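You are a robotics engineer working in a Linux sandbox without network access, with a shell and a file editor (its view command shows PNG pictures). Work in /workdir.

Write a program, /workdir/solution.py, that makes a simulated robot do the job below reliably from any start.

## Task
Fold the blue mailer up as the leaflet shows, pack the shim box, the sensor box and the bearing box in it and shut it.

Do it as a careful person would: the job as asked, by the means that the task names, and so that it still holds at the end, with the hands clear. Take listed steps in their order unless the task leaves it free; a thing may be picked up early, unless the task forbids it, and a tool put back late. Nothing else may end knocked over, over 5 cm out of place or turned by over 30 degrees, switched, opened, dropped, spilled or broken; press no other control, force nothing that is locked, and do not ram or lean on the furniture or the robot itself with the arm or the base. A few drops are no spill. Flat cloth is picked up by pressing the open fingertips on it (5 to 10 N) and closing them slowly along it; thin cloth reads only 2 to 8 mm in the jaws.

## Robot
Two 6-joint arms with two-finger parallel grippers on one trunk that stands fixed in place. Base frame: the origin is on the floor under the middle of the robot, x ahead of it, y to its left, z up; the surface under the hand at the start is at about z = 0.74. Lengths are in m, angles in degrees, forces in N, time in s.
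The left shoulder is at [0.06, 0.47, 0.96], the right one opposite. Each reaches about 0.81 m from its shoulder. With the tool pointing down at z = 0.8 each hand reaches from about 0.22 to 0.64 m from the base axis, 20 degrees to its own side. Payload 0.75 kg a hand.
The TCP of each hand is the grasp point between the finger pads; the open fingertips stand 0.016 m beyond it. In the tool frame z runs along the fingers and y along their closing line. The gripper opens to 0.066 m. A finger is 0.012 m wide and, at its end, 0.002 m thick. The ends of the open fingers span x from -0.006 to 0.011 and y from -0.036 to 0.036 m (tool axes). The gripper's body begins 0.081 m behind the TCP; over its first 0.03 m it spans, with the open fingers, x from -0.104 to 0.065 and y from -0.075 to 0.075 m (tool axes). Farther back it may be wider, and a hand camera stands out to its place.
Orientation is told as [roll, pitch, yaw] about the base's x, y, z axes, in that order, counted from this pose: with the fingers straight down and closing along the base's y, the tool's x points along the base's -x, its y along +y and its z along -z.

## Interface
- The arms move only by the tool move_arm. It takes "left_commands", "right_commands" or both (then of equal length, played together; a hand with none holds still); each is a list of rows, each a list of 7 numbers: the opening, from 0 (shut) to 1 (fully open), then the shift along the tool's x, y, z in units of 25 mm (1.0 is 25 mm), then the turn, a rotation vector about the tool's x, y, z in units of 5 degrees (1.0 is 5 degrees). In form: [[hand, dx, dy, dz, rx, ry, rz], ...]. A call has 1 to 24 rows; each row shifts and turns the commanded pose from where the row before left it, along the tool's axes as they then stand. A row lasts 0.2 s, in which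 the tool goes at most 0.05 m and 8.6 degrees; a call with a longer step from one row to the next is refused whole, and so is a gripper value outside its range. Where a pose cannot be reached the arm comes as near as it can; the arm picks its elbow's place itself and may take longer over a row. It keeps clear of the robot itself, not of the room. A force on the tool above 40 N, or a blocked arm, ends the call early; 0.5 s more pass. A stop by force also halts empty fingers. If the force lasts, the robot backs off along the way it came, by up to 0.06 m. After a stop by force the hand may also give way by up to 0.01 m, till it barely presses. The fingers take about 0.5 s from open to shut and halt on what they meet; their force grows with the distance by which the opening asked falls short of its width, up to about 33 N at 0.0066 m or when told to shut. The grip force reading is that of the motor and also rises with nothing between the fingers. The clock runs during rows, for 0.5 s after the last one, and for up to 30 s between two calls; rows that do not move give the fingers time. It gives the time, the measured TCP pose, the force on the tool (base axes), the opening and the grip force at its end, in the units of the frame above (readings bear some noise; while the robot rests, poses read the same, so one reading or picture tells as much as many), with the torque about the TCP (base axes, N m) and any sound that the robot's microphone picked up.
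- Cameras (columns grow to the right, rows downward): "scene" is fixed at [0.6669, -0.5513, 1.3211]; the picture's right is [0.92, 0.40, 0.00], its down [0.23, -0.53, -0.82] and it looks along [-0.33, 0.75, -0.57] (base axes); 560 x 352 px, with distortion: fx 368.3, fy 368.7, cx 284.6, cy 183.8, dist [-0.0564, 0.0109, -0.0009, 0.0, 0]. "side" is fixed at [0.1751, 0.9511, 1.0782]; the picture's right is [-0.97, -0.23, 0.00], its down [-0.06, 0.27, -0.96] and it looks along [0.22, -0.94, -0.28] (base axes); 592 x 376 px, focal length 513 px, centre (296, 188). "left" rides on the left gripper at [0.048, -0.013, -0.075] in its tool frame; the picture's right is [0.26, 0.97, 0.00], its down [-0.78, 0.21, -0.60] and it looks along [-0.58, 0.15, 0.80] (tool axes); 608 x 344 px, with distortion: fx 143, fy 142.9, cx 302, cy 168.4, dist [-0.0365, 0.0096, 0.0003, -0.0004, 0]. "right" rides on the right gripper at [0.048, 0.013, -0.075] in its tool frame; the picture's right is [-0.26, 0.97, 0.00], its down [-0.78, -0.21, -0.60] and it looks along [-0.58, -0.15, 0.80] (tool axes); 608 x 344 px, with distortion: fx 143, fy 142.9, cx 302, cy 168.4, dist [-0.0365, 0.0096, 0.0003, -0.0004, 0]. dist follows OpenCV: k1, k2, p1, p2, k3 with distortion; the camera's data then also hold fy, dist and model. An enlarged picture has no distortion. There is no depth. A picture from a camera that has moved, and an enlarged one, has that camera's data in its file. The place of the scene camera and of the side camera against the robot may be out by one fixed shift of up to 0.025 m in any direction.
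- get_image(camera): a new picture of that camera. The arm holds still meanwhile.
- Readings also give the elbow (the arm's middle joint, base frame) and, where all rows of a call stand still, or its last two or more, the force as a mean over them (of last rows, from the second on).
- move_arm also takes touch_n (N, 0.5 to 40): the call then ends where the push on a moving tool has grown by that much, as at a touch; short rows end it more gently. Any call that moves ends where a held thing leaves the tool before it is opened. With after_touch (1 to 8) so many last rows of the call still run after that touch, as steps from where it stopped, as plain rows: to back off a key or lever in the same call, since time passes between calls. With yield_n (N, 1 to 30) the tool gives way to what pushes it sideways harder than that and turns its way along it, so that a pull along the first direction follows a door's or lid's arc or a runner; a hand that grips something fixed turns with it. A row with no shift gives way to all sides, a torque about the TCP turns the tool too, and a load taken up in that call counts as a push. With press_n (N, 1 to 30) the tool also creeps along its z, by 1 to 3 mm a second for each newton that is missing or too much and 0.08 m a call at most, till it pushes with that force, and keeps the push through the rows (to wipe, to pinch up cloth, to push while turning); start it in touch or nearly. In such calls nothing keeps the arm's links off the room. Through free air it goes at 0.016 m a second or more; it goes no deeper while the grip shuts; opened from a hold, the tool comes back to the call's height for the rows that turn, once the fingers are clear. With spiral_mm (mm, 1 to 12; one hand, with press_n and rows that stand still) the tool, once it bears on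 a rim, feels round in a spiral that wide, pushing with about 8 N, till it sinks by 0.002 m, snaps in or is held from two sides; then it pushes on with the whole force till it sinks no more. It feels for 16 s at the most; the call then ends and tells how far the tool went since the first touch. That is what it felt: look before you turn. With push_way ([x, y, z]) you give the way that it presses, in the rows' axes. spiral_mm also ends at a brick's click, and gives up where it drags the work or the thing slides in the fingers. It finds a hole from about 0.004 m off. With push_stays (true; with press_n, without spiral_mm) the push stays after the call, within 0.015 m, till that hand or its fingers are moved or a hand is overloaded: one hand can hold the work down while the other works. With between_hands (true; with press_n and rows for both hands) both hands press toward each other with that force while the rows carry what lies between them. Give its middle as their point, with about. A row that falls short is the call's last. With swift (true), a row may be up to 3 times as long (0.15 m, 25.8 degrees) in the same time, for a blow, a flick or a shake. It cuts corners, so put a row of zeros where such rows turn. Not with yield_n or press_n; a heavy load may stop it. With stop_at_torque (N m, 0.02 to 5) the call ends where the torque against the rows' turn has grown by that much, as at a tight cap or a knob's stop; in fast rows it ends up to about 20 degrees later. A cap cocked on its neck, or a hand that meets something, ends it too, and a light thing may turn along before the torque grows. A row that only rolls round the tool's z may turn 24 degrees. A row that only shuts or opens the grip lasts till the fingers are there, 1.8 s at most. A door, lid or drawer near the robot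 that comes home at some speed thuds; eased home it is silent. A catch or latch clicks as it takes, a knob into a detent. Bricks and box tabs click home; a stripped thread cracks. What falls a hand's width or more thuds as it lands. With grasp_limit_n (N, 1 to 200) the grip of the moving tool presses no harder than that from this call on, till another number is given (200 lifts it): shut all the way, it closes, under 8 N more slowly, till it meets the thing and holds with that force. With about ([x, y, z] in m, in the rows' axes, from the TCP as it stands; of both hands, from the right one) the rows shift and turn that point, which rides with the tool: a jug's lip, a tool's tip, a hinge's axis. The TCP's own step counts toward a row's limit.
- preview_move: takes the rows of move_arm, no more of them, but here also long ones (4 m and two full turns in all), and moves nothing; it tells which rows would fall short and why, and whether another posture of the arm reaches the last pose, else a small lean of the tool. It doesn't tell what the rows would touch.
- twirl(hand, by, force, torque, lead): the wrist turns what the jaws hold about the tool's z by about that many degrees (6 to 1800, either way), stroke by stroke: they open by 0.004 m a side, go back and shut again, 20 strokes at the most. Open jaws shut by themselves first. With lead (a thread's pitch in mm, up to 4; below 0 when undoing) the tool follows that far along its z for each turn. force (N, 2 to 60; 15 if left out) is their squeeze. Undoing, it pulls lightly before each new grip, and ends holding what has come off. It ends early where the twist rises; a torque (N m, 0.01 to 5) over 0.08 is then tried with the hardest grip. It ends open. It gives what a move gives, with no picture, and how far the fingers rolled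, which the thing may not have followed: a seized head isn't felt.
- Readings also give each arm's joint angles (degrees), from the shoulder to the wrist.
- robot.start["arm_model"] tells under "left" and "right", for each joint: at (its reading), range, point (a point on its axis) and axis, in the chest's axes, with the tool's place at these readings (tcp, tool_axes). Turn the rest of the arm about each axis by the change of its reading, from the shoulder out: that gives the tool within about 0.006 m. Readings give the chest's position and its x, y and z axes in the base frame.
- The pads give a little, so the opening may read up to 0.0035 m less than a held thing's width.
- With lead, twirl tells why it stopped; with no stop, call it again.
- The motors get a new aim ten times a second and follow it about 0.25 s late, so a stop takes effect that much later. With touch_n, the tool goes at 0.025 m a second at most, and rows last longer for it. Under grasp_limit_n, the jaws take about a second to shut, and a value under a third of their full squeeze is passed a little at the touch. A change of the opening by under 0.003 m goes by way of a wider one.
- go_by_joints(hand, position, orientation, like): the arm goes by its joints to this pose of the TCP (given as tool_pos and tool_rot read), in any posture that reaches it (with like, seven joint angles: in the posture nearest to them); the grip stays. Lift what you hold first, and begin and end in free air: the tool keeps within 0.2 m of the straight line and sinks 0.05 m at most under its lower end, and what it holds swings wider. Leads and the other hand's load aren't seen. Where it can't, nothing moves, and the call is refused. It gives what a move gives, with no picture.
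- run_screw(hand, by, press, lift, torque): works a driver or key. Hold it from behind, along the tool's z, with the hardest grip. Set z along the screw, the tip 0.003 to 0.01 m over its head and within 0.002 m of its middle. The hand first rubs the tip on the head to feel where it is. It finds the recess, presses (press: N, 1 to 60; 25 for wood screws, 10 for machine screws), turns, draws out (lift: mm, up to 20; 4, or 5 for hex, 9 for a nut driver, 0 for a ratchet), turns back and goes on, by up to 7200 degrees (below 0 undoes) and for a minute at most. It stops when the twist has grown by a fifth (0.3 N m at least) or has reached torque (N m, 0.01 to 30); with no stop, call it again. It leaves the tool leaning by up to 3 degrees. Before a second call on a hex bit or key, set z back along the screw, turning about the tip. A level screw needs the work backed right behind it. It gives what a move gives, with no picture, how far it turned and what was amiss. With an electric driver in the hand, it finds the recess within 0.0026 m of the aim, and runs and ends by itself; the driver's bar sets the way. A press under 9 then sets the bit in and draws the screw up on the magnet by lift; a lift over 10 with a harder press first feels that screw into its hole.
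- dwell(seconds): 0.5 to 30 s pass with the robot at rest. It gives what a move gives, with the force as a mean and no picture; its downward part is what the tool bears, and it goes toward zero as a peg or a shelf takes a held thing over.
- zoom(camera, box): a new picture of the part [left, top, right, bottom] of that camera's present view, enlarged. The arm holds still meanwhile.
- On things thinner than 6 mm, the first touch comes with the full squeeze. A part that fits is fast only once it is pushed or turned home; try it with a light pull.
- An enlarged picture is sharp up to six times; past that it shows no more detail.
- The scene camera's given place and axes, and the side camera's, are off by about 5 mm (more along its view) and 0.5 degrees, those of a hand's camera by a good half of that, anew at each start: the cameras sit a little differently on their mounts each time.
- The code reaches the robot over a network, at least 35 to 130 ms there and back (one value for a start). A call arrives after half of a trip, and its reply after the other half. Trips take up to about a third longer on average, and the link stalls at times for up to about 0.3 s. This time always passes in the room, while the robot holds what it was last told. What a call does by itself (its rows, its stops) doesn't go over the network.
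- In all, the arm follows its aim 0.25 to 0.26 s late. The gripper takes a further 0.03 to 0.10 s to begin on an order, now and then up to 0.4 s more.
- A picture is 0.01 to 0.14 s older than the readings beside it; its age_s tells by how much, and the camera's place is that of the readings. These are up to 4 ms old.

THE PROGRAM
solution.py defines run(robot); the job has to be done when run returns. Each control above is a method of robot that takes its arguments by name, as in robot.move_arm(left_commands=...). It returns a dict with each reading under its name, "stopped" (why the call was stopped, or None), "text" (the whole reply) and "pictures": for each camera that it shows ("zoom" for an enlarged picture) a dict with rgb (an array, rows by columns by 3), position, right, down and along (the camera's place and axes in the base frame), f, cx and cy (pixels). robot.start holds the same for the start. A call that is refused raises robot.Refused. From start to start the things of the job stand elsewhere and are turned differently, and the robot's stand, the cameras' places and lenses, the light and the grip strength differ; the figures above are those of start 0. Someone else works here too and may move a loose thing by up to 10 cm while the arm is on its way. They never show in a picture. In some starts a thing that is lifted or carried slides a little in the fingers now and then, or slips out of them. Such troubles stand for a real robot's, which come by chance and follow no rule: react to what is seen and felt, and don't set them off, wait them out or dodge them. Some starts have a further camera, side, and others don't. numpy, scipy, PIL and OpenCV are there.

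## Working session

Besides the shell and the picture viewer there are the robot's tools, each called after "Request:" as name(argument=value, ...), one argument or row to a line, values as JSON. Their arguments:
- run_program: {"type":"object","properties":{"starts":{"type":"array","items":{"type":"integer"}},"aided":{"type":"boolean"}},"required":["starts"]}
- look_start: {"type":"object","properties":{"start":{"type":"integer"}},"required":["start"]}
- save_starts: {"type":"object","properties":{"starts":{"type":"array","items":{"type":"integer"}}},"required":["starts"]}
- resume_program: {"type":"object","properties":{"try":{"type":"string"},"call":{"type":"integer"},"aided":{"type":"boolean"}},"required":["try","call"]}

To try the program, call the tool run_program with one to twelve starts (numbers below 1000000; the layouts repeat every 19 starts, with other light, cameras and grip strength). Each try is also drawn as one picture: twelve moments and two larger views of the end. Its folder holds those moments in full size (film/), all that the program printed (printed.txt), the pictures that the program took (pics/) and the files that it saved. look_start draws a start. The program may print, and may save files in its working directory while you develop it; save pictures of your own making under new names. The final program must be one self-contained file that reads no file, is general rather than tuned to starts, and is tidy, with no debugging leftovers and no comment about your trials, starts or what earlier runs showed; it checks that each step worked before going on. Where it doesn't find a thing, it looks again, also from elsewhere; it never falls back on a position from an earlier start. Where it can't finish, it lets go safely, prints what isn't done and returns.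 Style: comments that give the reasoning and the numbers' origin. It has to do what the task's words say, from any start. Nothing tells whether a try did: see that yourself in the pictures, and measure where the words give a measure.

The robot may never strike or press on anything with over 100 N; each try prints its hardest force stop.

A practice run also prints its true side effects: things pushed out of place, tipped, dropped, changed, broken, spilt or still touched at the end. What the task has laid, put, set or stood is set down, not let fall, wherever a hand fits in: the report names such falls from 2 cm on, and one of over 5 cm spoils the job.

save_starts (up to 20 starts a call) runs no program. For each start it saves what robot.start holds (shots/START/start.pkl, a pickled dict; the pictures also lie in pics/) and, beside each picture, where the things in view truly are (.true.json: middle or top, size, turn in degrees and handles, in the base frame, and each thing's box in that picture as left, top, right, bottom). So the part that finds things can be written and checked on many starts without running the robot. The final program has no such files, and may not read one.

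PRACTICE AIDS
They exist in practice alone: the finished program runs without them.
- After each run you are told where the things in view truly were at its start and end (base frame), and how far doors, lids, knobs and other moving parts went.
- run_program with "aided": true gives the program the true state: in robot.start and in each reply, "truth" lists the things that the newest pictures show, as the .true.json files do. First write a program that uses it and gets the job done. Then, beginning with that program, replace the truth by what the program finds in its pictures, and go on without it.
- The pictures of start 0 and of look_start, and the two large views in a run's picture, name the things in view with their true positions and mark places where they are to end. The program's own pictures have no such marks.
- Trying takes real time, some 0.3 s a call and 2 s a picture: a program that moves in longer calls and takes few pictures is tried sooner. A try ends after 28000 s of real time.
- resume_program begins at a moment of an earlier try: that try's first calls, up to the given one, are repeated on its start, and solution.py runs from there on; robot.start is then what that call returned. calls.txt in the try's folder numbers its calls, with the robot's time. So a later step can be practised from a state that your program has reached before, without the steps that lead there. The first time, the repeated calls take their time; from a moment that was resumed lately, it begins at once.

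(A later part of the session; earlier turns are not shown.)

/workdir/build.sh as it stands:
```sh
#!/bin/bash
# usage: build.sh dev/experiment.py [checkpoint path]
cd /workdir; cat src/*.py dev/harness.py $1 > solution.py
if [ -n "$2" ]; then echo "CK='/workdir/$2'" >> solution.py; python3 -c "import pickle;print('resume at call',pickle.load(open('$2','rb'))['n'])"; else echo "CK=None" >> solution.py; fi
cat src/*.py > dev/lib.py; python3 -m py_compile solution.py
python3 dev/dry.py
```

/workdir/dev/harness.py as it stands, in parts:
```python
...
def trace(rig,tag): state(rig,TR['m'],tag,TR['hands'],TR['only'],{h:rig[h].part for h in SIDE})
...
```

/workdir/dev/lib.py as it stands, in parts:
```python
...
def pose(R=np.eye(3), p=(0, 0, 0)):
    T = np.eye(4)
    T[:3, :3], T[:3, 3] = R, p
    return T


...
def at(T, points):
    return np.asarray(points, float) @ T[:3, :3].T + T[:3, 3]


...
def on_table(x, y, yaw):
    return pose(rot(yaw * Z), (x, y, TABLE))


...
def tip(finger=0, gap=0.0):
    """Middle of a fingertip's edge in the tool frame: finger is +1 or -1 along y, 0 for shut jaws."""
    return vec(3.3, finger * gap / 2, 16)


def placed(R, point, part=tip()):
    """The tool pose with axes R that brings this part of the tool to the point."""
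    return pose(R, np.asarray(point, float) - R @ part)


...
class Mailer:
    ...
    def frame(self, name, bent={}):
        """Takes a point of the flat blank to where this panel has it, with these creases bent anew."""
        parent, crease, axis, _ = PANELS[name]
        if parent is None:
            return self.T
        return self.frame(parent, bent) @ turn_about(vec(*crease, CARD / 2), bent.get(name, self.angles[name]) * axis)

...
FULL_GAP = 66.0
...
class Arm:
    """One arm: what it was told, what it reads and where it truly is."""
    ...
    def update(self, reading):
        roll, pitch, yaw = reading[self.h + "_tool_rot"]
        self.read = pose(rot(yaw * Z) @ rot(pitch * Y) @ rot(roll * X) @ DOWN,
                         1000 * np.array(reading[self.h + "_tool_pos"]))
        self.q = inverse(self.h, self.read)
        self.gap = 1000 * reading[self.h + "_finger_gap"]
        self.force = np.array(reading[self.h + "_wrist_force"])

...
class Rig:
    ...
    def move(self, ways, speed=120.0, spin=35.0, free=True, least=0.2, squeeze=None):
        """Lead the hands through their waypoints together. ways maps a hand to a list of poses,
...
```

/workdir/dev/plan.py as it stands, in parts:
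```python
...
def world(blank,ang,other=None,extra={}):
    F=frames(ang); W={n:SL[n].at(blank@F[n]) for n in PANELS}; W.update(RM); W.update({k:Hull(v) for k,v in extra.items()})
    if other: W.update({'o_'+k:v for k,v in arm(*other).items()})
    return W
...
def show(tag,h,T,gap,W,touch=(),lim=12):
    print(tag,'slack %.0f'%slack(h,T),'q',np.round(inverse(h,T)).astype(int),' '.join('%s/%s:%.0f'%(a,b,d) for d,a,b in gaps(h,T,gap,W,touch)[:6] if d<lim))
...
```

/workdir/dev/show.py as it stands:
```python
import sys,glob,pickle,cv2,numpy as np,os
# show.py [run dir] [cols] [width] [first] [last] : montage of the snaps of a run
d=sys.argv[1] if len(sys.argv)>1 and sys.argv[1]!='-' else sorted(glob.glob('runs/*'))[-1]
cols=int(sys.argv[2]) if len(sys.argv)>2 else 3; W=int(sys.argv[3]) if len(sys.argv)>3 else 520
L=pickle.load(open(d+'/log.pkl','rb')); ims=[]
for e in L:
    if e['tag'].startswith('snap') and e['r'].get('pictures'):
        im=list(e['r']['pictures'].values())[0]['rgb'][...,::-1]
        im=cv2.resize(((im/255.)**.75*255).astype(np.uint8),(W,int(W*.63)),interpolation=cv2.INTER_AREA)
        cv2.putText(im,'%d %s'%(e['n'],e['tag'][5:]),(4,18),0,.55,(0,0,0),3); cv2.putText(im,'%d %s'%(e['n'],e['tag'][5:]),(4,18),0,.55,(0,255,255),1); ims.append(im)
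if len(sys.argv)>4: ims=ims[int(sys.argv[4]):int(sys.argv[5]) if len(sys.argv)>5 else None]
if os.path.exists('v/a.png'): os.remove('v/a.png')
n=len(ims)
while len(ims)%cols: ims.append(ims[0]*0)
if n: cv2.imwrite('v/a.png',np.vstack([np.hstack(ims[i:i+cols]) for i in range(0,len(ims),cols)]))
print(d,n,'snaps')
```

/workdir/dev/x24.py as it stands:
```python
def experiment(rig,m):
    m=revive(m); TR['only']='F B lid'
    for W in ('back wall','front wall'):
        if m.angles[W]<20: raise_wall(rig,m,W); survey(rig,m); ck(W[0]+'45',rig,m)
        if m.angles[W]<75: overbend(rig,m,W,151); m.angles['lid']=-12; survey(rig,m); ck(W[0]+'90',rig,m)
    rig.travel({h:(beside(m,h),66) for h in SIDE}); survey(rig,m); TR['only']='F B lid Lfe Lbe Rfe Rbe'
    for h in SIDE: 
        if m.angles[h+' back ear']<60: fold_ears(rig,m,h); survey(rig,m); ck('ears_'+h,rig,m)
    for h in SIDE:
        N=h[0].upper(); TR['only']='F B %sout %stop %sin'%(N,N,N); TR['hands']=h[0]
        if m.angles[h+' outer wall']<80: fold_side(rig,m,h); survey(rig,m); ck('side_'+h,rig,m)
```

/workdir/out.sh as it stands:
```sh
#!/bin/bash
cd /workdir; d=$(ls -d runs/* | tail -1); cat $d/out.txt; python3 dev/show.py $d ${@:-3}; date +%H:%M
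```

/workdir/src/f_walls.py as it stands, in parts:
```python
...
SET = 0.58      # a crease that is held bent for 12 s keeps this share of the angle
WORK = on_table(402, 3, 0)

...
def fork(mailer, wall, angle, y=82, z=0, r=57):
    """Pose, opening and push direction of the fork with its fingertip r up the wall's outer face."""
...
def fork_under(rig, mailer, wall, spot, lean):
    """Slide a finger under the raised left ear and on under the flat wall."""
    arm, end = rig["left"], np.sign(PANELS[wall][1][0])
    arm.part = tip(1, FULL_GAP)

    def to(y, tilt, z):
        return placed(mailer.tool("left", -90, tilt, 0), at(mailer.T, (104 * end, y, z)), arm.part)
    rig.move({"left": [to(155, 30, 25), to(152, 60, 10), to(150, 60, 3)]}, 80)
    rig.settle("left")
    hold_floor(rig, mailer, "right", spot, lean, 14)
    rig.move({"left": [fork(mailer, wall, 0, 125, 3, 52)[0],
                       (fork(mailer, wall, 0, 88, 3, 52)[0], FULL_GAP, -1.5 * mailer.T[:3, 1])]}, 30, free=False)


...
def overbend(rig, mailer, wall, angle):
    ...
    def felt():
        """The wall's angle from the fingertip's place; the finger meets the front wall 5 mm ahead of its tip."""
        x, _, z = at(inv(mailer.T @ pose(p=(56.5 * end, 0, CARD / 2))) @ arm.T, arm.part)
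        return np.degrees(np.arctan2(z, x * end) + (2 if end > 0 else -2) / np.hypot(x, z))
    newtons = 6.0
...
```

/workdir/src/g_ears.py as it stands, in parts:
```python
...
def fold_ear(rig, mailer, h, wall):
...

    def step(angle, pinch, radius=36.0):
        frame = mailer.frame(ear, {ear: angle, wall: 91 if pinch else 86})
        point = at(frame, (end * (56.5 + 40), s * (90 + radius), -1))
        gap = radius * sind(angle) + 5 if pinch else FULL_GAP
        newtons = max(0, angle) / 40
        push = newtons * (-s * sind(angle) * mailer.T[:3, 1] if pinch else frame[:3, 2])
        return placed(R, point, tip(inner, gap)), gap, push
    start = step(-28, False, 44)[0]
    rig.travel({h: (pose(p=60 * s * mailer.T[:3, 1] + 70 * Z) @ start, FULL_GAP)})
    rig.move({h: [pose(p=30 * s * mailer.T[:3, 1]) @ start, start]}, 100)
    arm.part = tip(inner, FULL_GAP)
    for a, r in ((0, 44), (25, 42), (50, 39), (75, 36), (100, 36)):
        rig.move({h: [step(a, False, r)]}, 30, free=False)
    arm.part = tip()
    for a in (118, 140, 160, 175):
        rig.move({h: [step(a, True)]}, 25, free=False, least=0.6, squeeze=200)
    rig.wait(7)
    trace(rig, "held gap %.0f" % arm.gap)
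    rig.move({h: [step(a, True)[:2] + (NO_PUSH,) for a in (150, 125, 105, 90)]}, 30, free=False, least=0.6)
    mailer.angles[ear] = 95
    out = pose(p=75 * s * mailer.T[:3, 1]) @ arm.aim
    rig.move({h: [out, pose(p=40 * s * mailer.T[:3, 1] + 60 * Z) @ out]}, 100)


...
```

View /workdir/runs/065_start1/film/11_230s.png

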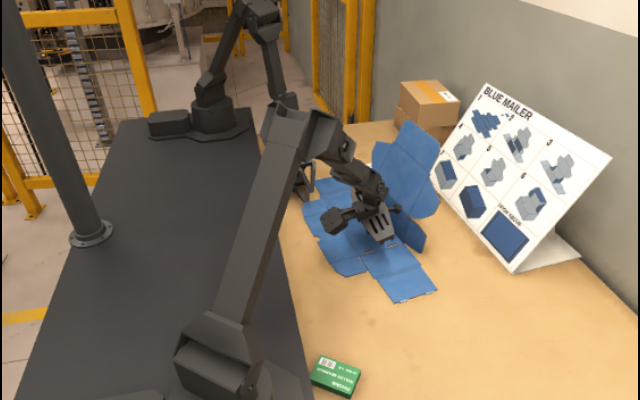

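```bash
cd /workdir && python3 - <<'E'
import pickle,sys
sys.path.insert(0,'dev')
L=pickle.load(open('runs/065_start1/log.pkl','rb'))
for e in L:
    if e['n'] in (131,145,146):
        print(e['n'],[(t['name'],[round(1000*x) for x in t['centre']],t.get('yaw')) for t in e['r'].get('truth',[]) if 'centre' in t and 'box' in t['name']])
E
cat dev/plan.py dev/model.py | head -190; cat dev/dry.py
```

```text
131 [('shim box', [337, 450, 748], 135.0), ('sensor box', [503, 222, 748], 98.0), ('bearing box', [226, -379, 748], 143.0)]
145 [('shim box', [337, 450, 748], 135.0), ('sensor box', [503, 222, 748], 98.0), ('bearing box', [226, -379, 748], 143.0)]
146 [('shim box', [337, 450, 748], 135.0), ('sensor box', [503, 222, 748], 98.0), ('bearing box', [226, -379, 748], 143.0)]
# offline clearance planning with signed (SAT) distances
from model import *
import lib
from scipy.optimize import minimize
class Hull:
    def __init__(s,P,N=None,E=None):
        s.P=P
        if N is None:
            H=ConvexHull(P); N=uniq(H.equations[:,:3]); E=[]
            for i,nb in enumerate(H.neighbors):
                for k,j in enumerate(nb):
                    if j>i and H.equations[i,:3]@H.equations[j,:3]<.999:
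                        a,b=np.delete(H.simplices[i],k); E.append(unit(P[a]-P[b]))
            E=uniq(np.array(E))
        s.N,s.E=N,E; s.lo,s.hi=P.min(0),P.max(0)
    def at(s,T): return Hull(at(T,s.P),s.N@T[:3,:3].T,s.E@T[:3,:3].T)
def uniq(V):
    o=[]
    for v in V:
        if all(abs(v@w)<.995 for w in o): o.append(v)
    return np.array(o)
def sd(A,B,lim=25):
    d=np.maximum(A.lo-B.hi,B.lo-A.hi).max()
    if d>lim: return d
    C=np.cross(A.E[:,None],B.E[None]).reshape(-1,3); n=np.linalg.norm(C,axis=1); C=C[n>.05]/n[n>.05,None]
    N=np.vstack([A.N,B.N,C]); a=A.P@N.T; b=B.P@N.T
    return max(d,np.maximum(a.min(0)-b.max(0),b.min(0)-a.max(0)).max())
_H={}
def hand(h,gap):
    k=(h,round(gap))
    if k not in _H:
        P=hand_parts(h,gap); D={n:Hull(p) for n,p in P.items() if 'finger' not in n}
        for s in (1,-1):
            a,b,c=box((-1.4,8),(0,2.4),(16,)),box((-33,25),(4.5,25),(-46,)),box((-25,17),(6,32),(-78,)); m=a+(b-a)*.25
            f=lambda p:Hull((p+(0,gap/2,0))*(1,s,1))
            D['tip%+d'%s]=f(np.vstack([a,m])); D['f%+d'%s]=f(np.vstack([m,b,c]))
        _H[k]=D
    return _H[k]
FORE_H=Hull(box((-28,28),(-28,28),(0,320)))
def arm(h,T,gap):
    D={k:v.at(T) for k,v in hand(h,gap).items()}
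    e,w,_=links(h,inverse(h,T)); u=unit(w-e); a=unit(np.cross(u,Z))
    D['fore']=FORE_H.at(pose(np.array([a,np.cross(u,a),u]).T,e)); return D
SL={n:Hull(slab(n)) for n in PANELS}; RM={k:Hull(v) for k,v in ROOM.items()}
def world(blank,ang,other=None,extra={}):
    F=frames(ang); W={n:SL[n].at(blank@F[n]) for n in PANELS}; W.update(RM); W.update({k:Hull(v) for k,v in extra.items()})
    if other: W.update({'o_'+k:v for k,v in arm(*other).items()})
    return W
def gaps(h,T,gap,W,touch=()):
    """touch: (part, thing) pairs allowed to touch; distances of such fingers count threefold"""
    out=[]
    for a,A in arm(h,T,gap).items():
        for b,Bp in W.items():
            if (a,b) in touch: continue
            d=sd(A,Bp)
            if ('tip'+a[1:],b) in touch: d=3*d+4
            if d<25: out.append((d,a,b))
    return sorted(out)
def show(tag,h,T,gap,W,touch=(),lim=12):
    print(tag,'slack %.0f'%slack(h,T),'q',np.round(inverse(h,T)).astype(int),' '.join('%s/%s:%.0f'%(a,b,d) for d,a,b in gaps(h,T,gap,W,touch)[:6] if d<lim))
def tool(blank,h,toward,tilt,yaw,roll=0):
    s=SIDE[h]; return blank[:3,:3]@tilted(s*toward,tilt,s*yaw)@rot(s*roll*Z)
def best(tag,h,blank,point,part,gap,Ws,touch,x0,want=14,stay=.01):
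    Ws=Ws if isinstance(Ws,list) else [Ws]; x0=vec(*x0)
    T=lambda x:placed(tool(blank,h,*x),point,part)
    def cost(x):
        return sum(max(0,want-d)**2 for W in Ws for d,_,_ in gaps(h,T(x),gap,W,touch))+max(0,15-slack(h,T(x)))**2+stay*((x-x0)**2).sum()
    x=minimize(cost,x0,method='Nelder-Mead',options=dict(initial_simplex=np.vstack([x0,x0+10*np.eye(3)]),xatol=1,fatol=.5,maxfev=150)).x
    for W in Ws: show('%s %s'%(tag,np.round(x).astype(int)),h,T(x),gap,W,touch)
    return T(x)
import sys,pickle,itertools,glob,json; sys.path.insert(0,'/workdir/dev'); from lib import *
from scipy.spatial import ConvexHull
np.set_printoptions(precision=1,suppress=True,linewidth=200)
def box(x,y,z): return np.array(list(itertools.product(x,y,z)),float)
def hand_parts(h,gap):
    P={}
    for s in (1,-1):
        f=np.vstack([box((-1.4,8),(0,2.4),(16,)),box((-33,25),(4.5,25),(-46,)),box((-25,17),(6,32),(-78,))])
        P['finger%+d'%s]=(f+(0,gap/2,0))*(1,s,1)
    P['rail']=box((-33,22),(-80,80),(-78,-110))
    P['camera']=box((22,66),-12.7*SIDE[h]+vec(-11,11),(-68,-98))
    P['motor']=box((-30,22),(-23,23),(-110,-215))
    P['bracket']=np.vstack([box((-104,),(-23,23),(-81,-112)),box((-30,),(-23,23),(-120,-150))])
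    return P
def draw_hull(im,view,P,col,k=1):
    px=view.project(P)*k+(k-1)/2
    cv2.polylines(im,[np.int32(px[ConvexHull(px).vertices]*16)],True,col,1,cv2.LINE_AA,4)
def draw_line(im,view,a,b,col,k=1):
    P=np.linspace(a,b,30); P=P[at(inv(view.T),P)[:,2]>50]
    if len(P)>1: cv2.polylines(im,[np.int32((view.project(P)*k+(k-1)/2)*16)],False,col,1,cv2.LINE_AA,4)
def bright(rgb,k=1,g=.6): return cv2.resize(((rgb[...,::-1]/255.)**g*255).astype(np.uint8),None,fx=k,fy=k,interpolation=cv2.INTER_CUBIC)
def start(n): return pickle.load(open('/workdir/shots/%d/start.pkl'%n,'rb'))
def true_things(n):
    T={}
    for f in glob.glob('/workdir/shots/%d/pics/*.true.json'%n):
        for t in json.load(open(f))['things']: T[t['name']]=t
    return T
def true_blank(n):
    m=true_things(n)['blue mailer']; return on_table(1000*m['centre'][0],1000*m['centre'][1],m['yaw']+90)

def _sym(p): return p+[(x,-y) for x,y in p[::-1]]
PANELS={'floor':(None,None,None,_sym([(-56.5,93.2),(56.5,93.2)])),
 'F':('floor',(-56.5,0),Y,_sym([(-129.5,90),(-56.5,90)])),
 'B':('floor',(56.5,0),-Y,_sym([(56.5,90),(129.5,90)])),
 'lid':('B',(129.5,0),-Y,_sym([(129.5,82.5),(239.3,82.5)])),
 'tuck':('lid',(239.3,0),-Y,_sym([(239.3,77.7),(283.5,77.7),(299,71.3),(305.5,55.7)]))}
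for _n,_s in (('L',1),('R',-1)):
    _m=lambda p:[(x,_s*y) for x,y in p][::_s]
    _ear=[(60,90),(60,138),(64.5,142.5),(111.5,142.5),(125.5,117),(127,90)]
    PANELS[_n+'be']=('B',(0,90*_s),_s*X,_m(_ear)); PANELS[_n+'fe']=('F',(0,90*_s),_s*X,_m([(-x,y) for x,y in _ear[::-1]]))
    PANELS[_n+'wing']=('lid',(0,82.2*_s),_s*X,_m([(131.5,82.5),(137.6,104),(148.8,120),(178.5,146.2),(210.5,146.2),(232,82.5)]))
    PANELS[_n+'out']=('floor',(0,93.2*_s),_s*X,_m([(-58,93.2),(-58,166.2),(58,166.2),(58,93.2)]))
    PANELS[_n+'top']=(_n+'out',(0,166.2*_s),_s*X,_m([(-53.7,166.2),(-53.7,173.1),(53.7,173.1),(53.7,166.2)]))
    PANELS[_n+'in']=(_n+'top',(0,173.1*_s),_s*X,_m([(-53.7,173.1),(-51,245),(51,245),(53.7,173.1)]))
def frames(ang):
    T={'floor':np.eye(4)}
    for n,(par,p,ax,_) in PANELS.items():
        if par: T[n]=T[par]@turn_about(vec(*p,1.5),ang.get(n,0)*ax)
    return T
def slab(n): p=np.array(PANELS[n][3],float); return np.vstack([np.c_[p,np.full(len(p),z)] for z in (0,3)])
def gjk(A,B):
    """distance between convex hulls (Frank-Wolfe / Gilbert); 0 if they meet"""
    from scipy.optimize import nnls
    M=np.vstack([np.c_[A.T,-B.T],np.r_[np.ones(len(A)),np.zeros(len(B))]*1e4,np.r_[np.zeros(len(A)),np.ones(len(B))]*1e4])
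    return nnls(M,vec(0,0,0,1e4,1e4),maxiter=2000)[1]
def arm_parts(h,T,gap):
    P={k:at(T,v) for k,v in hand_parts(h,gap).items()}
    e,w,_=links(h,inverse(h,T)); u=unit(w-e); a=unit(np.cross(u,Z)); b=np.cross(u,a)
    P['forearm']=np.array([c+28*(i*a+j*b) for c in (e,w+20*u) for i in (1,-1) for j in (1,-1)])
    return P
ROOM={'table':box((0,900),(-700,700),(700,740)),'plate':box((-200,172),(-620,620),(783,835)),
      'leaflet':np.vstack([box((640,800),(-250,320),(740,)),box((760,),(-250,320),(1020,))])}
def clear(h,T,gap,blank,ang,other=None,skip=(),lim=12):
    """list of (distance, hand part, thing) below lim"""
    H=arm_parts(h,T,gap); O=dict(ROOM); F=frames(ang)
    O.update({n:at(blank@F[n],slab(n)) for n in PANELS})
    if other is not None: O.update({'o_'+k:v for k,v in arm_parts(*other).items()})
    out=[]
    for a,A in H.items():
        for b,Bp in O.items():
            if b in skip or (a,b) in skip: continue
            if (np.maximum(A.min(0)-Bp.max(0),Bp.min(0)-A.max(0))>lim).any(): continue
            c=A.mean(0); d=gjk(A-c,Bp-c)
            if d<lim: out.append((round(d,1),a,b))
    return sorted(out)
def report(tag,h,T,gap,blank,ang,other=None,skip=(),lim=8):
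    print(tag,'slack %.0f'%slack(h,T),'q',np.round(inverse(h,T)).astype(int),' '.join('%s/%s:%.0f'%(a.replace('finger','f'),b,d) for d,a,b in clear(h,T,gap,blank,ang,other,skip,lim)))
def sketch(items,blank,ang,dirs=((200,25),(90,0),(180,0),(180,89)),size=380,span=520,centre=(0,0,70)):
    """painter's-algorithm orthographic views; items = [(h,T,gap)]"""
    S=[(at(blank@frames(ang)[n],slab(n)),(230,160,90)) for n in PANELS]
    for it in items:
        if isinstance(it,np.ndarray): S.append((it,(80,200,80))); continue
        h,T,gap=it; S+=[(v,(90,90,200) if h=='left' else (90,170,170)) for v in arm_parts(h,T,gap).values()]
    S.append((ROOM['plate'].clip((100,-300,0),(999,300,999)),(120,120,120)))
    ims=[]; c=at(blank,centre)
    for az,el in dirs:
        w=blank[:3,:3]@vec(cosd(az)*cosd(el),sind(az)*cosd(el),sind(el)); r=unit(np.cross(Z,w)); u=np.cross(w,r); k=size/span
        im=np.full((size,size,3),255,np.uint8); zb=np.full((size,size),-1e9); gx,gy=np.meshgrid(np.arange(size),np.arange(size))
        for P,col in S:
            if col==(120,120,120) and w[0]<-.3 and el<60: continue
            Q=np.c_[(P-c)@r*k+size/2,size/2-(P-c)@u*k,(P-c)@w*k]; hull=ConvexHull(Q)
            for s,eq in zip(hull.simplices,hull.equations):
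                if eq[2]<1e-3: continue
                m=np.zeros((size,size),np.uint8); cv2.fillConvexPoly(m,np.int32(np.round(Q[s,:2])),1); m=m>0
                d=np.clip(-(eq[0]*gx+eq[1]*gy+eq[3])/eq[2],Q[s,2].min(),Q[s,2].max()); m&=d>zb; zb[m]=d[m]
                im[m]=np.clip(np.array(col)*(0.65+0.3*eq[2]-0.2*eq[1]+.15*eq[0]),0,255)
        if el==0: cv2.line(im,(0,int(size/2+centre[2]*k)),(size,int(size/2+centre[2]*k)),(0,0,0),1)
        ims.append(im)
    return np.hstack(ims)
# dry run of solution.py with ideal arms: catches reach errors, python errors and clashes with table/plate/other arm
import sys,os,pickle,glob; sys.path.insert(0,'/workdir/dev')
import plan; from plan import *
os.makedirs('/tmp/dry',exist_ok=True); os.chdir('/tmp/dry')
G={'__name__':'x'}; exec(compile(open('/workdir/solution.py').read(),'solution.py','exec'),G)
if G['CK']:
    n=pickle.load(open(G['CK'],'rb'))['n']; L=pickle.load(open(os.path.dirname(G['CK'])+'/log.pkl','rb'))
    last=dict([e['r'] for e in L if e['n']<=n and 'clock' in e['r']][-1]); last['text']=''
else: last=start(int(sys.argv[1]) if len(sys.argv)>1 else 1)
P0=pickle.load(open(G['CK'],'rb'))['start0'] if G['CK'] else last['pictures']
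class Fake:
    Refused=RuntimeError; start=last; rig=None; t=0; seen={}
    def reply(s):
        r=dict(last,stopped=None,text='',clock=s.t)
        for h,a in s.rig.arms.items():
            T=forward(h,a.q_aim); R=T[:3,:3]@DOWN.T
            r[h+'_tool_pos']=list(T[:3,3]/1000); r[h+'_tool_rot']=list(np.degrees([np.arctan2(R[2,1],R[2,2]),-np.arcsin(R[2,0]),np.arctan2(R[1,0],R[0,0])])); r[h+'_finger_gap']=a.aim_gap/1000
        return r
    def move_arm(s,**k): s.t+=.5+.2*len(k.get('left_commands',k.get('right_commands'))); return s.reply()
    def dwell(s,seconds): s.t+=seconds; return s.reply()
    def go_by_joints(s,**k): return s.reply()
    def get_image(s,camera): return dict(pictures={camera:P0.get(camera,P0['scene'])})
    def zoom(s,camera,box): return dict(pictures={'zoom':P0['scene']})
fake=Fake(); b=G['begin']
def begin(*a):
    r,st=b(*a); fake.rig=r; return r,st
G['begin']=begin; row=G['Arm'].row; worst={}; cnt=[0]
def spy(a,T,gap,push):
    o=row(a,T,gap,push); cnt[0]+=1
    if cnt[0]%3==0:
        f=sys._getframe(); ls=[]; free=False
        while f:
            if f.f_code.co_name=='move' and f.f_code.co_filename=='solution.py': free=f.f_locals['free']
            if f.f_code.co_filename=='solution.py' and f.f_code.co_name not in('move','travel','hold','let_up','settle','run'): ls.append('%s:%d'%(f.f_code.co_name,f.f_lineno))
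            f=f.f_back
        other=fake.rig[OTHER[a.h]]; W={k:RM[k] for k in('table','plate')}; W.update({'o_'+k:v for k,v in arm(other.h,other.aim,other.aim_gap).items()})
        found=[(d,x+'/'+y) for d,x,y in gaps(a.h,T,gap,W) if not(y=='table' and x[0] in 'tf' and x!='fore') and d<(4 if y=='table' else 12)]
        m=G['TR']['m']
        if free and m is not None:
            ang={G['SHORT'][k]:v for k,v in m.angles.items()}; F=frames(ang)
            found+=[(d,x+'/'+y) for d,x,y in gaps(a.h,T,gap,{n:SL[n].at(m.T@F[n]) for n in SL}) if d<(-2 if x[:3]=='tip' else 4)]
        if slack(a.h,T)<5: found.append((slack(a.h,T),'slack'))
        for d,w in found: k=(ls[0],a.h,w); worst[k]=min(worst.get(k,99),d)
    return o
_le=G['lift_edge']; G['lift_edge']=lambda *a,**k:_le(*a,**k) or True
G['DRY']=True; G['cheat']=G['survey']=lambda *a,**k:None
G['Arm'].row=spy; G['run'](fake)
out=open('out.txt').read() if G['_out'] else ''
if 'Traceback' in out: print(out[out.index('Traceback'):][-700:])
by={}
for (l,h,w),v in worst.items(): by.setdefault(l+' '+h[0],[]).append((v,w))
print('dry: %.0f s'%fake.t,'; '.join(k+' '+','.join('%s %.0f'%(w,v) for v,w in sorted(x)[:3]) for k,x in by.items()))
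```

```bash
cd /workdir && grep -l "lifted" runs/0[3-6]*/out.txt; python3 - <<'E'
import pickle,sys,glob
sys.path.insert(0,'dev')
from lib import *
np.set_printoptions(precision=1,suppress=True,linewidth=200)
for f in sorted(glob.glob('runs/0[3-6]*/log.pkl')):
    try: L=pickle.load(open(f,'rb'))
    except Exception as ex: continue
    for e in L:
        r=e['r']
        if 'left_tool_pos' in r and abs(r['left_tool_rot'][0]+60)<2 and r['left_tool_pos'][2]<0.783 and r['left_tool_pos'][0]<.33 and r['left_tool_pos'][1]<.16:
            print(f[5:16],e['n'],r['left_tool_pos'],r['left_tool_rot'],r['left_wrist_force'],r['stopped'] and 'STOP')
E
cd dev; python3 - <<'E'
from plan import *
L=pickle.load(open('../runs/065_start1/log.pkl','rb'))
e=[e for e in L if e['n']==146][0]
def T(h):
    a=lib.Arm.__new__(lib.Arm); a.__dict__.update(e['arms'][h]); a.update(e['r']); return a.T
b=on_table(398,2,8)
for d in (0,15,30):
    show('l',"left",pose(p=-d*b[:3,1])@T('left'),66,world(b,dict(B=83,lid=-15,Lfe=8),('right',T('right'),0)),lim=25)
E
```

```text
runs/030_start1/out.txt
runs/035_start1/out.txt
runs/038_start1/out.txt
runs/043_start1/out.txt
runs/045_start1/out.txt
runs/064_start1/out.txt
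runs/065_start1/out.txt
045_start1/ 125 [0.2832, 0.1425, 0.7778] [-59.6, -1.7, 5.4] [-2.6, 3.4, 5.1] None
045_start1/ 126 [0.2845, 0.1422, 0.7779] [-59.7, -2.2, 5.7] [3.4, -1.3, -3.4] None
045_start1/ 127 [0.2839, 0.1425, 0.7776] [-59.6, -1.8, 6.0] [3.6, -2.2, -8.1] None
045_start1/ 128 [0.2823, 0.1433, 0.7778] [-59.6, -1.9, 5.5] [4.6, -3.4, -6.4] None
045_start1/ 129 [0.2815, 0.1436, 0.7778] [-59.5, -1.8, 5.3] [3.8, -3.0, -5.7] None
045_start1/ 130 [0.281, 0.1437, 0.7778] [-59.5, -1.8, 5.2] [3.7, -2.4, -6.2] None
045_start1/ 131 [0.2809, 0.1438, 0.7776] [-59.5, -1.8, 5.1] [3.1, -2.1, -6.1] None
045_start1/ 132 [0.2808, 0.1438, 0.7777] [-59.5, -1.8, 5.2] [3.1, -2.3, -6.5] None
045_start1/ 133 [0.2854, 0.0834, 0.7778] [-59.3, -1.4, 6.1] [-4.6, 8.6, 6.2] None
065_start1/ 140 [0.2734, 0.1374, 0.7776] [-59.4, -1.8, 7.4] [-4.3, 8.5, 10.3] None
065_start1/ 141 [0.2736, 0.1372, 0.7775] [-59.5, -1.8, 7.4] [-3.7, 4.9, 8.9] None
065_start1/ 142 [0.2737, 0.137, 0.7775] [-59.6, -1.8, 7.3] [-3.9, 4.2, 9.2] None
065_start1/ 143 [0.2739, 0.1367, 0.7777] [-59.6, -1.8, 7.3] [-4.6, 4.4, 8.8] None
065_start1/ 144 [0.274, 0.1366, 0.7777] [-59.6, -1.8, 7.3] [-4.0, 4.7, 8.8] None
065_start1/ 145 [0.2741, 0.1364, 0.7777] [-59.7, -1.9, 7.3] [-3.8, 4.3, 7.4] None
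065_start1/ 146 [0.2797, 0.1278, 0.7776] [-59.4, -1.3, 8.9] [1.9, -3.0, 0.5] STOP
l slack 36 q [ 42  34 138 138  54 -83] tip+1/table:1 f+1/table:4 tip+1/Lfe:5 rail/table:9 f+1/Lfe:15 f+1/Lin:19
l slack 35 q [ 44  34 136 140  52 -82] tip+1/Lfe:-2 f+1/Lfe:1 tip+1/table:1 f+1/table:4 rail/table:9 f+1/Lin:18
l slack 34 q [ 46  35 134 141  51 -81] f+1/Lfe:-5 tip+1/Lfe:-4 tip+1/table:1 f+1/table:4 rail/table:9 f+1/Lout:17
```

```bash
cd /workdir && python3 - <<'E'
import re
p='src/f_walls.py'; s=open(p).read()
s=s.replace('''[to(155, 30, 25), to(152, 60, 10), to(150, 60, 3)]''','''[to(155, 30, 25), to(152, 58, 10), to(150, 58, 4.2)]''')
s=s.replace('''    rig.move({"left": [fork(mailer, wall, 0, 125, 3, 52)[0],
                       (fork(mailer, wall, 0, 88, 3, 52)[0], FULL_GAP, -1.5 * mailer.T[:3, 1])]}, 30, free=False)''','''    # The fingertip rises as soon as it is under the ear: pushed along the table, it would dig in.
    rig.move({"left": [to(139, 58, 4.5), fork(mailer, wall, 0, 125, 6.5, 52)[0],
                       (fork(mailer, wall, 0, 88, 7, 52)[0], FULL_GAP, -1.5 * mailer.T[:3, 1])]}, 30, free=False)''')
open(p,'w').write(s)
E
./build.sh dev/x24.py runs/065_start1/ck_b90.pkl
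```

```text
resume at call 131
dry: 467 s hold_floor:771 r tip+1/floor -3,tip-1/floor -2; fork_out:803 l f+1/Lfe 1; overbend:848 r rail/Rwing 4; fork_in:794 l f+1/Lfe -1; overbend:875 r rail/Rwing 3; enter_floor:893 r tip+1/floor -2,tip-1/floor -2,f+1/F 4; fold_ear:920 l rail/plate -6,f+1/plate 12; fold_ear:923 l rail/plate 12; enter_floor:893 l tip+1/floor -2,tip-1/floor -2,f+1/F 4; straddle:969 r tip-1/floor -2; roll_flap:1051 l rail/o_rail 7; straddle:969 l tip+1/floor -2; roll_flap:1051 r rail/o_rail 7
```

Request:
resume_program(
  try="065_start1",
  call=131,
  aided=true,
)

```text
start 1: the program ran to its end; ended at 598 s after 216 calls; force stops 1, the hardest at 40 N; side effects: spares box is still touched; spares box left inner is still touched; picture: runs/066_start1/film.png
truly, at the start (base frame, m): blue mailer middle [0.298, -0.024, 0.741], turned -61.0 degrees; shim box middle [0.337, 0.45, 0.748], turned 135.0 degrees; blue mailer inside top [0.301, -0.022, 0.743], turned -61.0 degrees; sensor box middle [0.496, 0.313, 0.748], turned 99.0 degrees; bearing box middle [0.226, -0.379, 0.748], turned 143.0 degrees; blue mailer left lid wing middle [0.407, 0.16, 0.741], turned to 0.0 degrees (shut 90.0, open 0.0); blue mailer left back ear middle [0.323, 0.121, 0.741], turned to 0.0 degrees (shut 90.0, open 0.0); blue mailer right outer wall middle [0.36, -0.138, 0.741], turned to -0.0 degrees (shut 90.0, open 0.0); blue mailer right wall top middle [0.379, -0.173, 0.741], turned to 0.0 degrees (shut 90.0, open 0.0); blue mailer right front ear middle [0.272, -0.169, 0.741], turned to -0.0 degrees (shut 90.0, open 0.0); blue mailer right back ear middle [0.433, -0.081, 0.741], turned to 0.0 degrees (shut 90.0, open 0.0); blue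 mailer left inner wall middle [0.198, 0.16, 0.741], turned to 0.0 degrees (shut 90.0, open 0.0); blue mailer right inner wall middle [0.398, -0.207, 0.741], turned to 0.0 degrees (shut 90.0, open 0.0); blue mailer front wall middle [0.216, -0.068, 0.741], turned to -0.0 degrees (shut 90.0, open 0.0); blue mailer left wall top middle [0.216, 0.125, 0.741], turned to 0.0 degrees (shut 90.0, open 0.0); blue mailer back wall middle [0.379, 0.021, 0.741], turned to -0.0 degrees (shut 90.0, open 0.0)
truly, at the end (base frame, m): blue mailer middle [0.431, -0.01, 0.741], turned -94.0 degrees; shim box middle [0.337, 0.45, 0.748], turned 135.0 degrees; blue mailer inside top [0.435, -0.01, 0.743], turned -94.0 degrees; sensor box middle [0.523, 0.216, 0.748], turned 91.0 degrees; bearing box middle [0.226, -0.379, 0.748], turned 143.0 degrees; blue mailer right front ear middle [0.393, -0.092, 0.778], turned to 101.8 degrees (shut 90.0, open 0.0); blue mailer left inner wall middle [0.437, 0.078, 0.814], turned to 105.5 degrees (shut 90.0, open 0.0); blue mailer right outer wall middle [0.423, -0.14, 0.742], turned to 0.0 degrees (shut 90.0, open 0.0); blue mailer left wall top middle [0.44, 0.113, 0.812], turned to 10.1 degrees (shut 90.0, open 0.0); blue mailer left front ear middle [0.395, 0.064, 0.777], turned to 138.0 degrees (shut 90.0, open 0.0); blue mailer right wall top middle [0.42, -0.179, 0.742], turned to 0.0 degrees (shut 90.0, open 0.0); blue mailer left outer wall middle [0.439, 0.098, 0.775], turned to 66.7 degrees (shut 90.0, open 0.0); blue mailer right back ear middle [0.496, -0.129, 0.773], turned to -11.8 degrees (shut 90.0, open 0.0); blue mailer front wall middle [0.374, -0.006, 0.778], turned to 87.8 degrees (shut 90.0, open 0.0); blue mailer left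 back ear middle [0.513, 0.099, 0.773], turned to -17.0 degrees (shut 90.0, open 0.0); blue mailer right inner wall middle [0.417, -0.218, 0.742], turned to -0.1 degrees (shut 90.0, open 0.0)
truly, parts that move: blue mailer left lid wing turns from 90 (shut) to 0 (open) degrees: 0 at the start, -1.5 to 0.3 on the way, -0.6 at the end; blue mailer left back ear turns from 90 (shut) to 0 (open) degrees: 0 at the start, -34.9 to 11.1 on the way, -17 at the end; blue mailer right outer wall turns from 90 (shut) to 0 (open) degrees: -0 at the start, -0.1 to 1.5 on the way, 0 at the end; blue mailer right wall top turns from 90 (shut) to 0 (open) degrees: 0 at the start, 0 to 0.2 on the way, 0 at the end; blue mailer right front ear turns from 90 (shut) to 0 (open) degrees: -0 at the start, -28.1 to 172 on the way, 101.8 at the end; blue mailer right back ear turns from 90 (shut) to 0 (open) degrees: 0 at the start, -33.5 to 0.1 on the way, -11.8 at the end; blue mailer left inner wall turns from 90 (shut) to 0 (open) degrees: 0 at the start, 0 to 105.6 on the way, 105.5 at the end; blue mailer right inner wall turns from 90 (shut) to 0 (open) degrees: 0 at the start, -0.1 to 0 on the way, -0.1 at the end
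```

```bash
cd /workdir && ./out.sh
```

```text
lifted t220 l[-92 119 28] e[0 -2 1] r[-19 -149 143] e[-1 1 -3] M(398,2,0 y8 t0) F=0
up t250 l[-75 86 55] e[-6 -2 3] r[14 -37 4] e[-5 6 0] M(406,-3,1 y4 t0) F=74 B=81
f45 t258 l[-108 173 133] e[-2 2 0] r[17 -39 45] e[-4 1 -1] M(416,-6,0 y4 t0) F=40 B=80 lid=-15
CHECKPOINT f45 call 163 t=258
F6.0 felt 108 t283 l[-47 82 57] e[-3 -3 4] r[25 -84 5] e[2 5 2] M(422,-5,1 y1 t0) F=103 B=79
F9.4 felt 120 t286 l[-39 82 48] e[1 -4 8] r[25 -84 5] e[2 5 2] M(423,-5,2 y0 t1) F=116 B=79
F13.1 felt 136 t289 l[-37 86 32] e[6 -8 16] r[25 -84 5] e[2 5 3] M(424,-5,0 y-1 t0) F=128 B=79
F14.3 felt 145 t292 l[-32 85 27] e[7 -7 14] r[25 -84 5] e[1 6 3] M(425,-5,0 y-1 t0) F=140 B=79
F15.3 felt 151 t297 l[-29 85 25] e[7 -7 10] r[25 -84 5] e[1 7 2] M(426,-6,0 y-2 t0) F=147 B=79
F15.1 felt 152 t301 l[-28 85 24] e[6 -7 11] r[25 -84 5] e[1 7 3] M(427,-6,0 y-2 t0) F=147 B=79
F14.3 felt 153 t305 l[-28 85 24] e[5 -7 11] r[25 -84 5] e[1 7 3] M(427,-6,0 y-2 t0) F=147 B=79
F13.1 felt 153 t308 l[-28 85 24] e[5 -8 11] r[25 -83 5] e[1 8 3] M(427,-7,0 y-2 t0) F=147 B=79
F12.0 felt 153 t312 l[-28 85 24] e[4 -8 10] r[25 -84 5] e[1 8 3] M(428,-7,0 y-2 t0) F=147 B=79
F10.8 felt 153 t316 l[-28 85 24] e[4 -8 10] r[25 -84 5] e[1 8 3] M(428,-7,0 y-3 t0) F=147 B=79
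F9.5 felt 154 t320 l[-28 85 25] e[2 -8 10] r[25 -83 5] e[0 9 2] M(429,-8,0 y-3 t0) F=146 B=79
F8.0 felt 153 t324 l[-29 85 25] e[2 -8 10] r[25 -83 5] e[0 9 2] M(430,-8,0 y-3 t0) F=146 B=79
f90 t332 l[-66 167 132] e[-1 -2 3] r[-5 -171 85] e[-2 2 0] M(431,-7,1 y-3 t0)
CHECKPOINT f90 call 208 t=332
stop t349 l[-35 198 156] e[0 2 -6] r[-3 -27 5] e[0 0 0] M(431,-7,0 y-3 t0) F=85 B=79 lid=-16 Lfe=-13 Lbe=-18 Rfe=-13 Rbe=-21
held gap 8 t377 l[-59 53 40] e[3 3 1] r[-3 -27 5] e[1 3 -1] M(431,-10,0 y-4 t0) F=85 B=79 lid=-16 Lfe=172 Lbe=-18 Rfe=-13 Rbe=-21
front t391 l[-42 200 150] e[2 2 0] r[-3 -26 4] e[1 2 1] M(431,-10,0 y-4 t0) F=84 B=79 lid=-16 Lfe=102 Lbe=-18 Rfe=-13 Rbe=-20
held gap 8 t415 l[53 58 41] e[0 0 0] r[-3 -27 4] e[1 2 1] M(431,-9,0 y-4 t0) F=83 B=94 lid=-17 Lfe=102 Lbe=-6 Rfe=-13 Rbe=-20
ears_left t428 l[-40 202 149] e[0 -1 1] r[-30 -201 152] e[0 2 -2] M(431,-9,0 y-4 t0) Lfe=102 Rfe=-13 Rbe=-20
CHECKPOINT ears_left call 258 t=428
stop t437 l[-2 28 6] e[0 0 -1] r[-31 -201 152] e[0 2 -2] M(431,-9,0 y-4 t0) F=83 B=86 lid=-16 Lfe=102 Lbe=-11 Rfe=-13
held gap 8 t466 l[-2 28 6] e[1 -1 -1] r[-58 -55 40] e[3 1 1] M(431,-8,0 y-4 t0) F=83 B=85 lid=-16 Lfe=102 Lbe=-11 Rfe=172 Rbe=-20
front t480 l[-2 28 5] e[1 -1 1] r[-38 -198 151] e[1 -2 -1] M(431,-8,0 y-4 t0) F=82 B=85 lid=-16 Lfe=102 Lbe=-11 Rfe=102
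held gap 7 t503 l[-2 28 5] e[0 -1 1] r[60 -64 38] e[-7 8 3] M(431,-8,0 y-3 t0) F=82 B=90 lid=-16 Lfe=102 Lbe=-11 Rfe=102 Rbe=-6
ears_right t517 l[-32 201 150] e[-1 0 0] r[-42 -199 151] e[3 -1 -1] M(431,-9,0 y-3 t0) Lfe=102 Lbe=-11 Rfe=102
CHECKPOINT ears_right call 303 t=517
closed t535 l[2 243 1] e[-1 -3 0] M(431,-9,0 y-3 t0) F=82 B=86 Lout=0 Ltop=0 Lin=0
first t538 l[2 243 3] e[0 -3 2] M(431,-9,0 y-3 t0) F=82 B=86 Lout=1 Ltop=0 Lin=0
up t542 l[2 213 61] e[-2 5 -5] M(431,-9,0 y-4 t0) F=82 B=86 Lout=0 Ltop=14 Lin=40
held t548 l[2 210 63] e[-1 8 -8] M(431,-9,0 y-4 t0) F=82 B=86 Lout=0 Ltop=12 Lin=46
caught t550 l[2 223 82] e[0 -1 0] M(431,-9,0 y-4 t0) F=82 B=86 Lout=0 Ltop=-1 Lin=21
held t576 l[-4 42 88] e[4 1 2] M(431,-9,0 y-4 t0) F=82 B=73 Lout=35 Ltop=4 Lin=76
curled t581 l[-2 245 161] e[1 1 -2] M(431,-9,0 y-4 t0) F=82 B=73 Ltop=0 Lin=43
roll (56, 50) gap 66 t591 l[1 122 117] e[-1 0 0] M(431,-9,0 y-4 t0) F=82 B=73 Lout=28 Ltop=0 Lin=46
roll (66, 60) gap 66 t593 l[0 89 117] e[1 2 1] M(431,-9,0 y-4 t0) F=82 Lout=38 Ltop=3 Lin=62
roll (80, 72) gap 66 t595 l[0 56 103] e[0 0 1] M(431,-9,0 y-4 t0) F=82 Lout=54 Ltop=10 Lin=98
roll (89, 90) gap 66 t597 l[6 35 104] e[-6 2 -24] M(431,-10,0 y-4 t0) F=89 Lout=66 Ltop=11 Lin=106
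   [347] TEXT stops so far: 1, the hardest at 40 N
   [347] TEXT stopped in row 3 (left hand): the force on the tool passed its limit at 40 N (the readings are from after the stop); the commanded pose is now the measured one
Traceback (most recent call last):
  File "solution.py", line 1140, in run
    try: experiment(rig,**state)
         ~~~~~~~~~~^^^^^^^^^^^^^
  File "solution.py", line 1207, in experiment
    if m.angles[h+' outer wall']<80: fold_side(rig,m,h); survey(rig,m); ck('side_'+h,rig,m)
                                     ~~~~~~~~~^^^^^^^^^
  File "solution.py", line 1083, in fold_side
    roll_flap(rig, mailer, h)
    ~~~~~~~~~^^^^^^^^^^^^^^^^
  File "solution.py", line 1051, in roll_flap
    rig.move({h: [step(*row)]}, 30, free=False, squeeze=200)
    ~~~~~~~~^^^^^^^^^^^^^^^^^^^^^^^^^^^^^^^^^^^^^^^^^^^^^^^^
  File "solution.py", line 551, in move
    raise GiveUp("a move was stopped: %s" % (reading["stopped"] or "out of reach"))
<run_path>.GiveUp: a move was stopped: stopped in row 3 (left hand): the force on the tool passed its limit at 40 N (the readings are from after the stop); the commanded pose is now the measured one

runs/066_start1 0 snaps
13:32
```

```bash
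cd /workdir && python3 - <<'E'
p='src/g_ears.py'; s=open(p).read()
s=s.replace('''    start = step(-28, False, 44)[0]
''','''    start = placed(R, at(mailer.frame(ear), (end * (56.5 + 40), s * (90 + 43), 0)) + 17 * end * mailer.T[:3, 0],
                   tip(inner, FULL_GAP))
''')
s=s.replace('''    rig.move({h: [pose(p=30 * s * mailer.T[:3, 1]) @ start, start]}, 100)
''','''    rig.move({h: [pose(p=30 * s * mailer.T[:3, 1]) @ start, start]}, 100)
    trace(rig, "start")
''')
s=s.replace('''    for a, r in ((0, 44), (25, 42), (50, 39), (75, 36), (100, 36)):
        rig.move({h: [step(a, False, r)]}, 30, free=False)
''','''    rig.move({h: [step(a, False, r) for a, r in ((0, 43), (25, 41), (50, 38), (75, 36), (100, 36))]}, 30, free=False)
    trace(rig, "swept")
''')
s=s.replace('''    for a in (118, 140, 160, 175):
        rig.move({h: [step(a, True)]}, 25, free=False, least=0.6, squeeze=200)
''','''    rig.move({h: [step(a, True) for a in (118, 140, 160, 175)]}, 25, free=False, least=0.6, squeeze=200)
''')
open(p,'w').write(s)
p='src/f_walls.py'; s=open(p).read()
s=s.replace("(2 if end > 0 else -2) / np.hypot(x, z)","(2 if end > 0 else -6) / np.hypot(x, z)").replace("WORK = on_table(402, 3, 0)","WORK = on_table(408, 3, 0)")
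open(p,'w').write(s)
E
./build.sh dev/x24.py runs/066_start1/ck_f90.pkl
```

```text
resume at call 208
dry: 341 s enter_floor:893 r tip+1/floor -2,tip-1/floor -2,f+1/F -1; fold_ear:921 l f-1/Lbe 4; leave_floor:897 r f-1/F 0,f+1/F 0; enter_floor:893 l f+1/F -0,f-1/F -0; straddle:970 r tip-1/floor -2; roll_flap:1052 l rail/o_rail 7; straddle:970 l tip+1/floor -2; roll_flap:1052 r rail/o_rail 7
```

Request:
resume_program(
  try="066_start1",
  call=208,
  aided=true,
)

```text
start 1: the program ran to its end; ended at 723 s after 193 calls; force stops 0; side effects: spares box left front ear is still touched; spares box left side is still touched; spares box left roll is still touched; picture: runs/067_start1/film.png
truly, at the start (base frame, m): blue mailer middle [0.298, -0.024, 0.741], turned -61.0 degrees; shim box middle [0.337, 0.45, 0.748], turned 135.0 degrees; blue mailer inside top [0.301, -0.022, 0.743], turned -61.0 degrees; sensor box middle [0.496, 0.313, 0.748], turned 99.0 degrees; bearing box middle [0.226, -0.379, 0.748], turned 143.0 degrees; blue mailer left lid wing middle [0.407, 0.16, 0.741], turned to 0.0 degrees (shut 90.0, open 0.0); blue mailer left back ear middle [0.323, 0.121, 0.741], turned to 0.0 degrees (shut 90.0, open 0.0); blue mailer right outer wall middle [0.36, -0.138, 0.741], turned to -0.0 degrees (shut 90.0, open 0.0); blue mailer right wall top middle [0.379, -0.173, 0.741], turned to 0.0 degrees (shut 90.0, open 0.0); blue mailer right front ear middle [0.272, -0.169, 0.741], turned to -0.0 degrees (shut 90.0, open 0.0); blue mailer right back ear middle [0.433, -0.081, 0.741], turned to 0.0 degrees (shut 90.0, open 0.0); blue mailer left inner wall middle [0.198, 0.16, 0.741], turned to 0.0 degrees (shut 90.0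, open 0.0); blue mailer right inner wall middle [0.398, -0.207, 0.741], turned to 0.0 degrees (shut 90.0, open 0.0); blue mailer front wall middle [0.216, -0.068, 0.741], turned to -0.0 degrees (shut 90.0, open 0.0); blue mailer left wall top middle [0.216, 0.125, 0.741], turned to 0.0 degrees (shut 90.0, open 0.0); blue mailer back wall middle [0.379, 0.021, 0.741], turned to -0.0 degrees (shut 90.0, open 0.0)
truly, at the end (base frame, m): blue mailer middle [0.435, -0.045, 0.758], turned -95.0 degrees; shim box middle [0.337, 0.45, 0.748], turned 135.0 degrees; blue mailer inside top [0.439, -0.045, 0.759], turned -95.0 degrees; sensor box middle [0.529, 0.213, 0.748], turned 90.0 degrees; bearing box middle [0.226, -0.379, 0.748], turned 143.0 degrees; blue mailer left outer wall middle [0.446, 0.082, 0.749], turned to 22.3 degrees (shut 90.0, open 0.0); blue mailer left wall top middle [0.449, 0.12, 0.759], turned to 38.8 degrees (shut 90.0, open 0.0); blue mailer left inner wall middle [0.448, 0.102, 0.792], turned to 72.0 degrees (shut 90.0, open 0.0); blue mailer left front ear middle [0.407, 0.059, 0.778], turned to 74.4 degrees (shut 90.0, open 0.0); blue mailer left back ear middle [0.479, 0.046, 0.779], turned to 90.0 degrees (shut 90.0, open 0.0); blue mailer right inner wall middle [0.417, -0.25, 0.75], turned to -0.1 degrees (shut 90.0, open 0.0); blue mailer right wall top middle [0.42, -0.211, 0.758], turned to -0.1 degrees (shut 90.0, open 0.0); blue mailer right outer wall middle [0.424, -0.173, 0.766], turned to -22.3 degrees (shut 90.0, open 0.0); blue mailer left lid wing middle [0.533, 0.076, 0.859], turned to 1.0 degrees (shut 90.0, open 0.0); blue mailer front wall middle [0.375, -0.034, 0.793], turned to 82.5 degrees (shut 90.0, open 0.0);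 blue mailer right back ear middle [0.465, -0.125, 0.81], turned to 102.1 degrees (shut 90.0, open 0.0)
truly, parts that move: blue mailer left lid wing turns from 90 (shut) to 0 (open) degrees: 0 at the start, 0 to 3.6 on the way, 1 at the end; blue mailer left back ear turns from 90 (shut) to 0 (open) degrees: 0 at the start, -18.3 to 172 on the way, 90 at the end; blue mailer right outer wall turns from 90 (shut) to 0 (open) degrees: -0 at the start, -50 to 1.5 on the way, -22.3 at the end; blue mailer right wall top turns from 90 (shut) to 0 (open) degrees: 0 at the start, -2.7 to 6.8 on the way, -0.1 at the end; blue mailer right front ear turns from 90 (shut) to 0 (open) degrees: -0 at the start, -28.1 to 172 on the way, 102 at the end; blue mailer right back ear turns from 90 (shut) to 0 (open) degrees: 0 at the start, -21.1 to 172 on the way, 102.1 at the end; blue mailer left inner wall turns from 90 (shut) to 0 (open) degrees: 0 at the start, 0 to 135 on the way, 72 at the end; blue mailer right inner wall turns from 90 (shut) to 0 (open) degrees: 0 at the start, -2.4 to 7.8 on the way, -0.1 at the end
```

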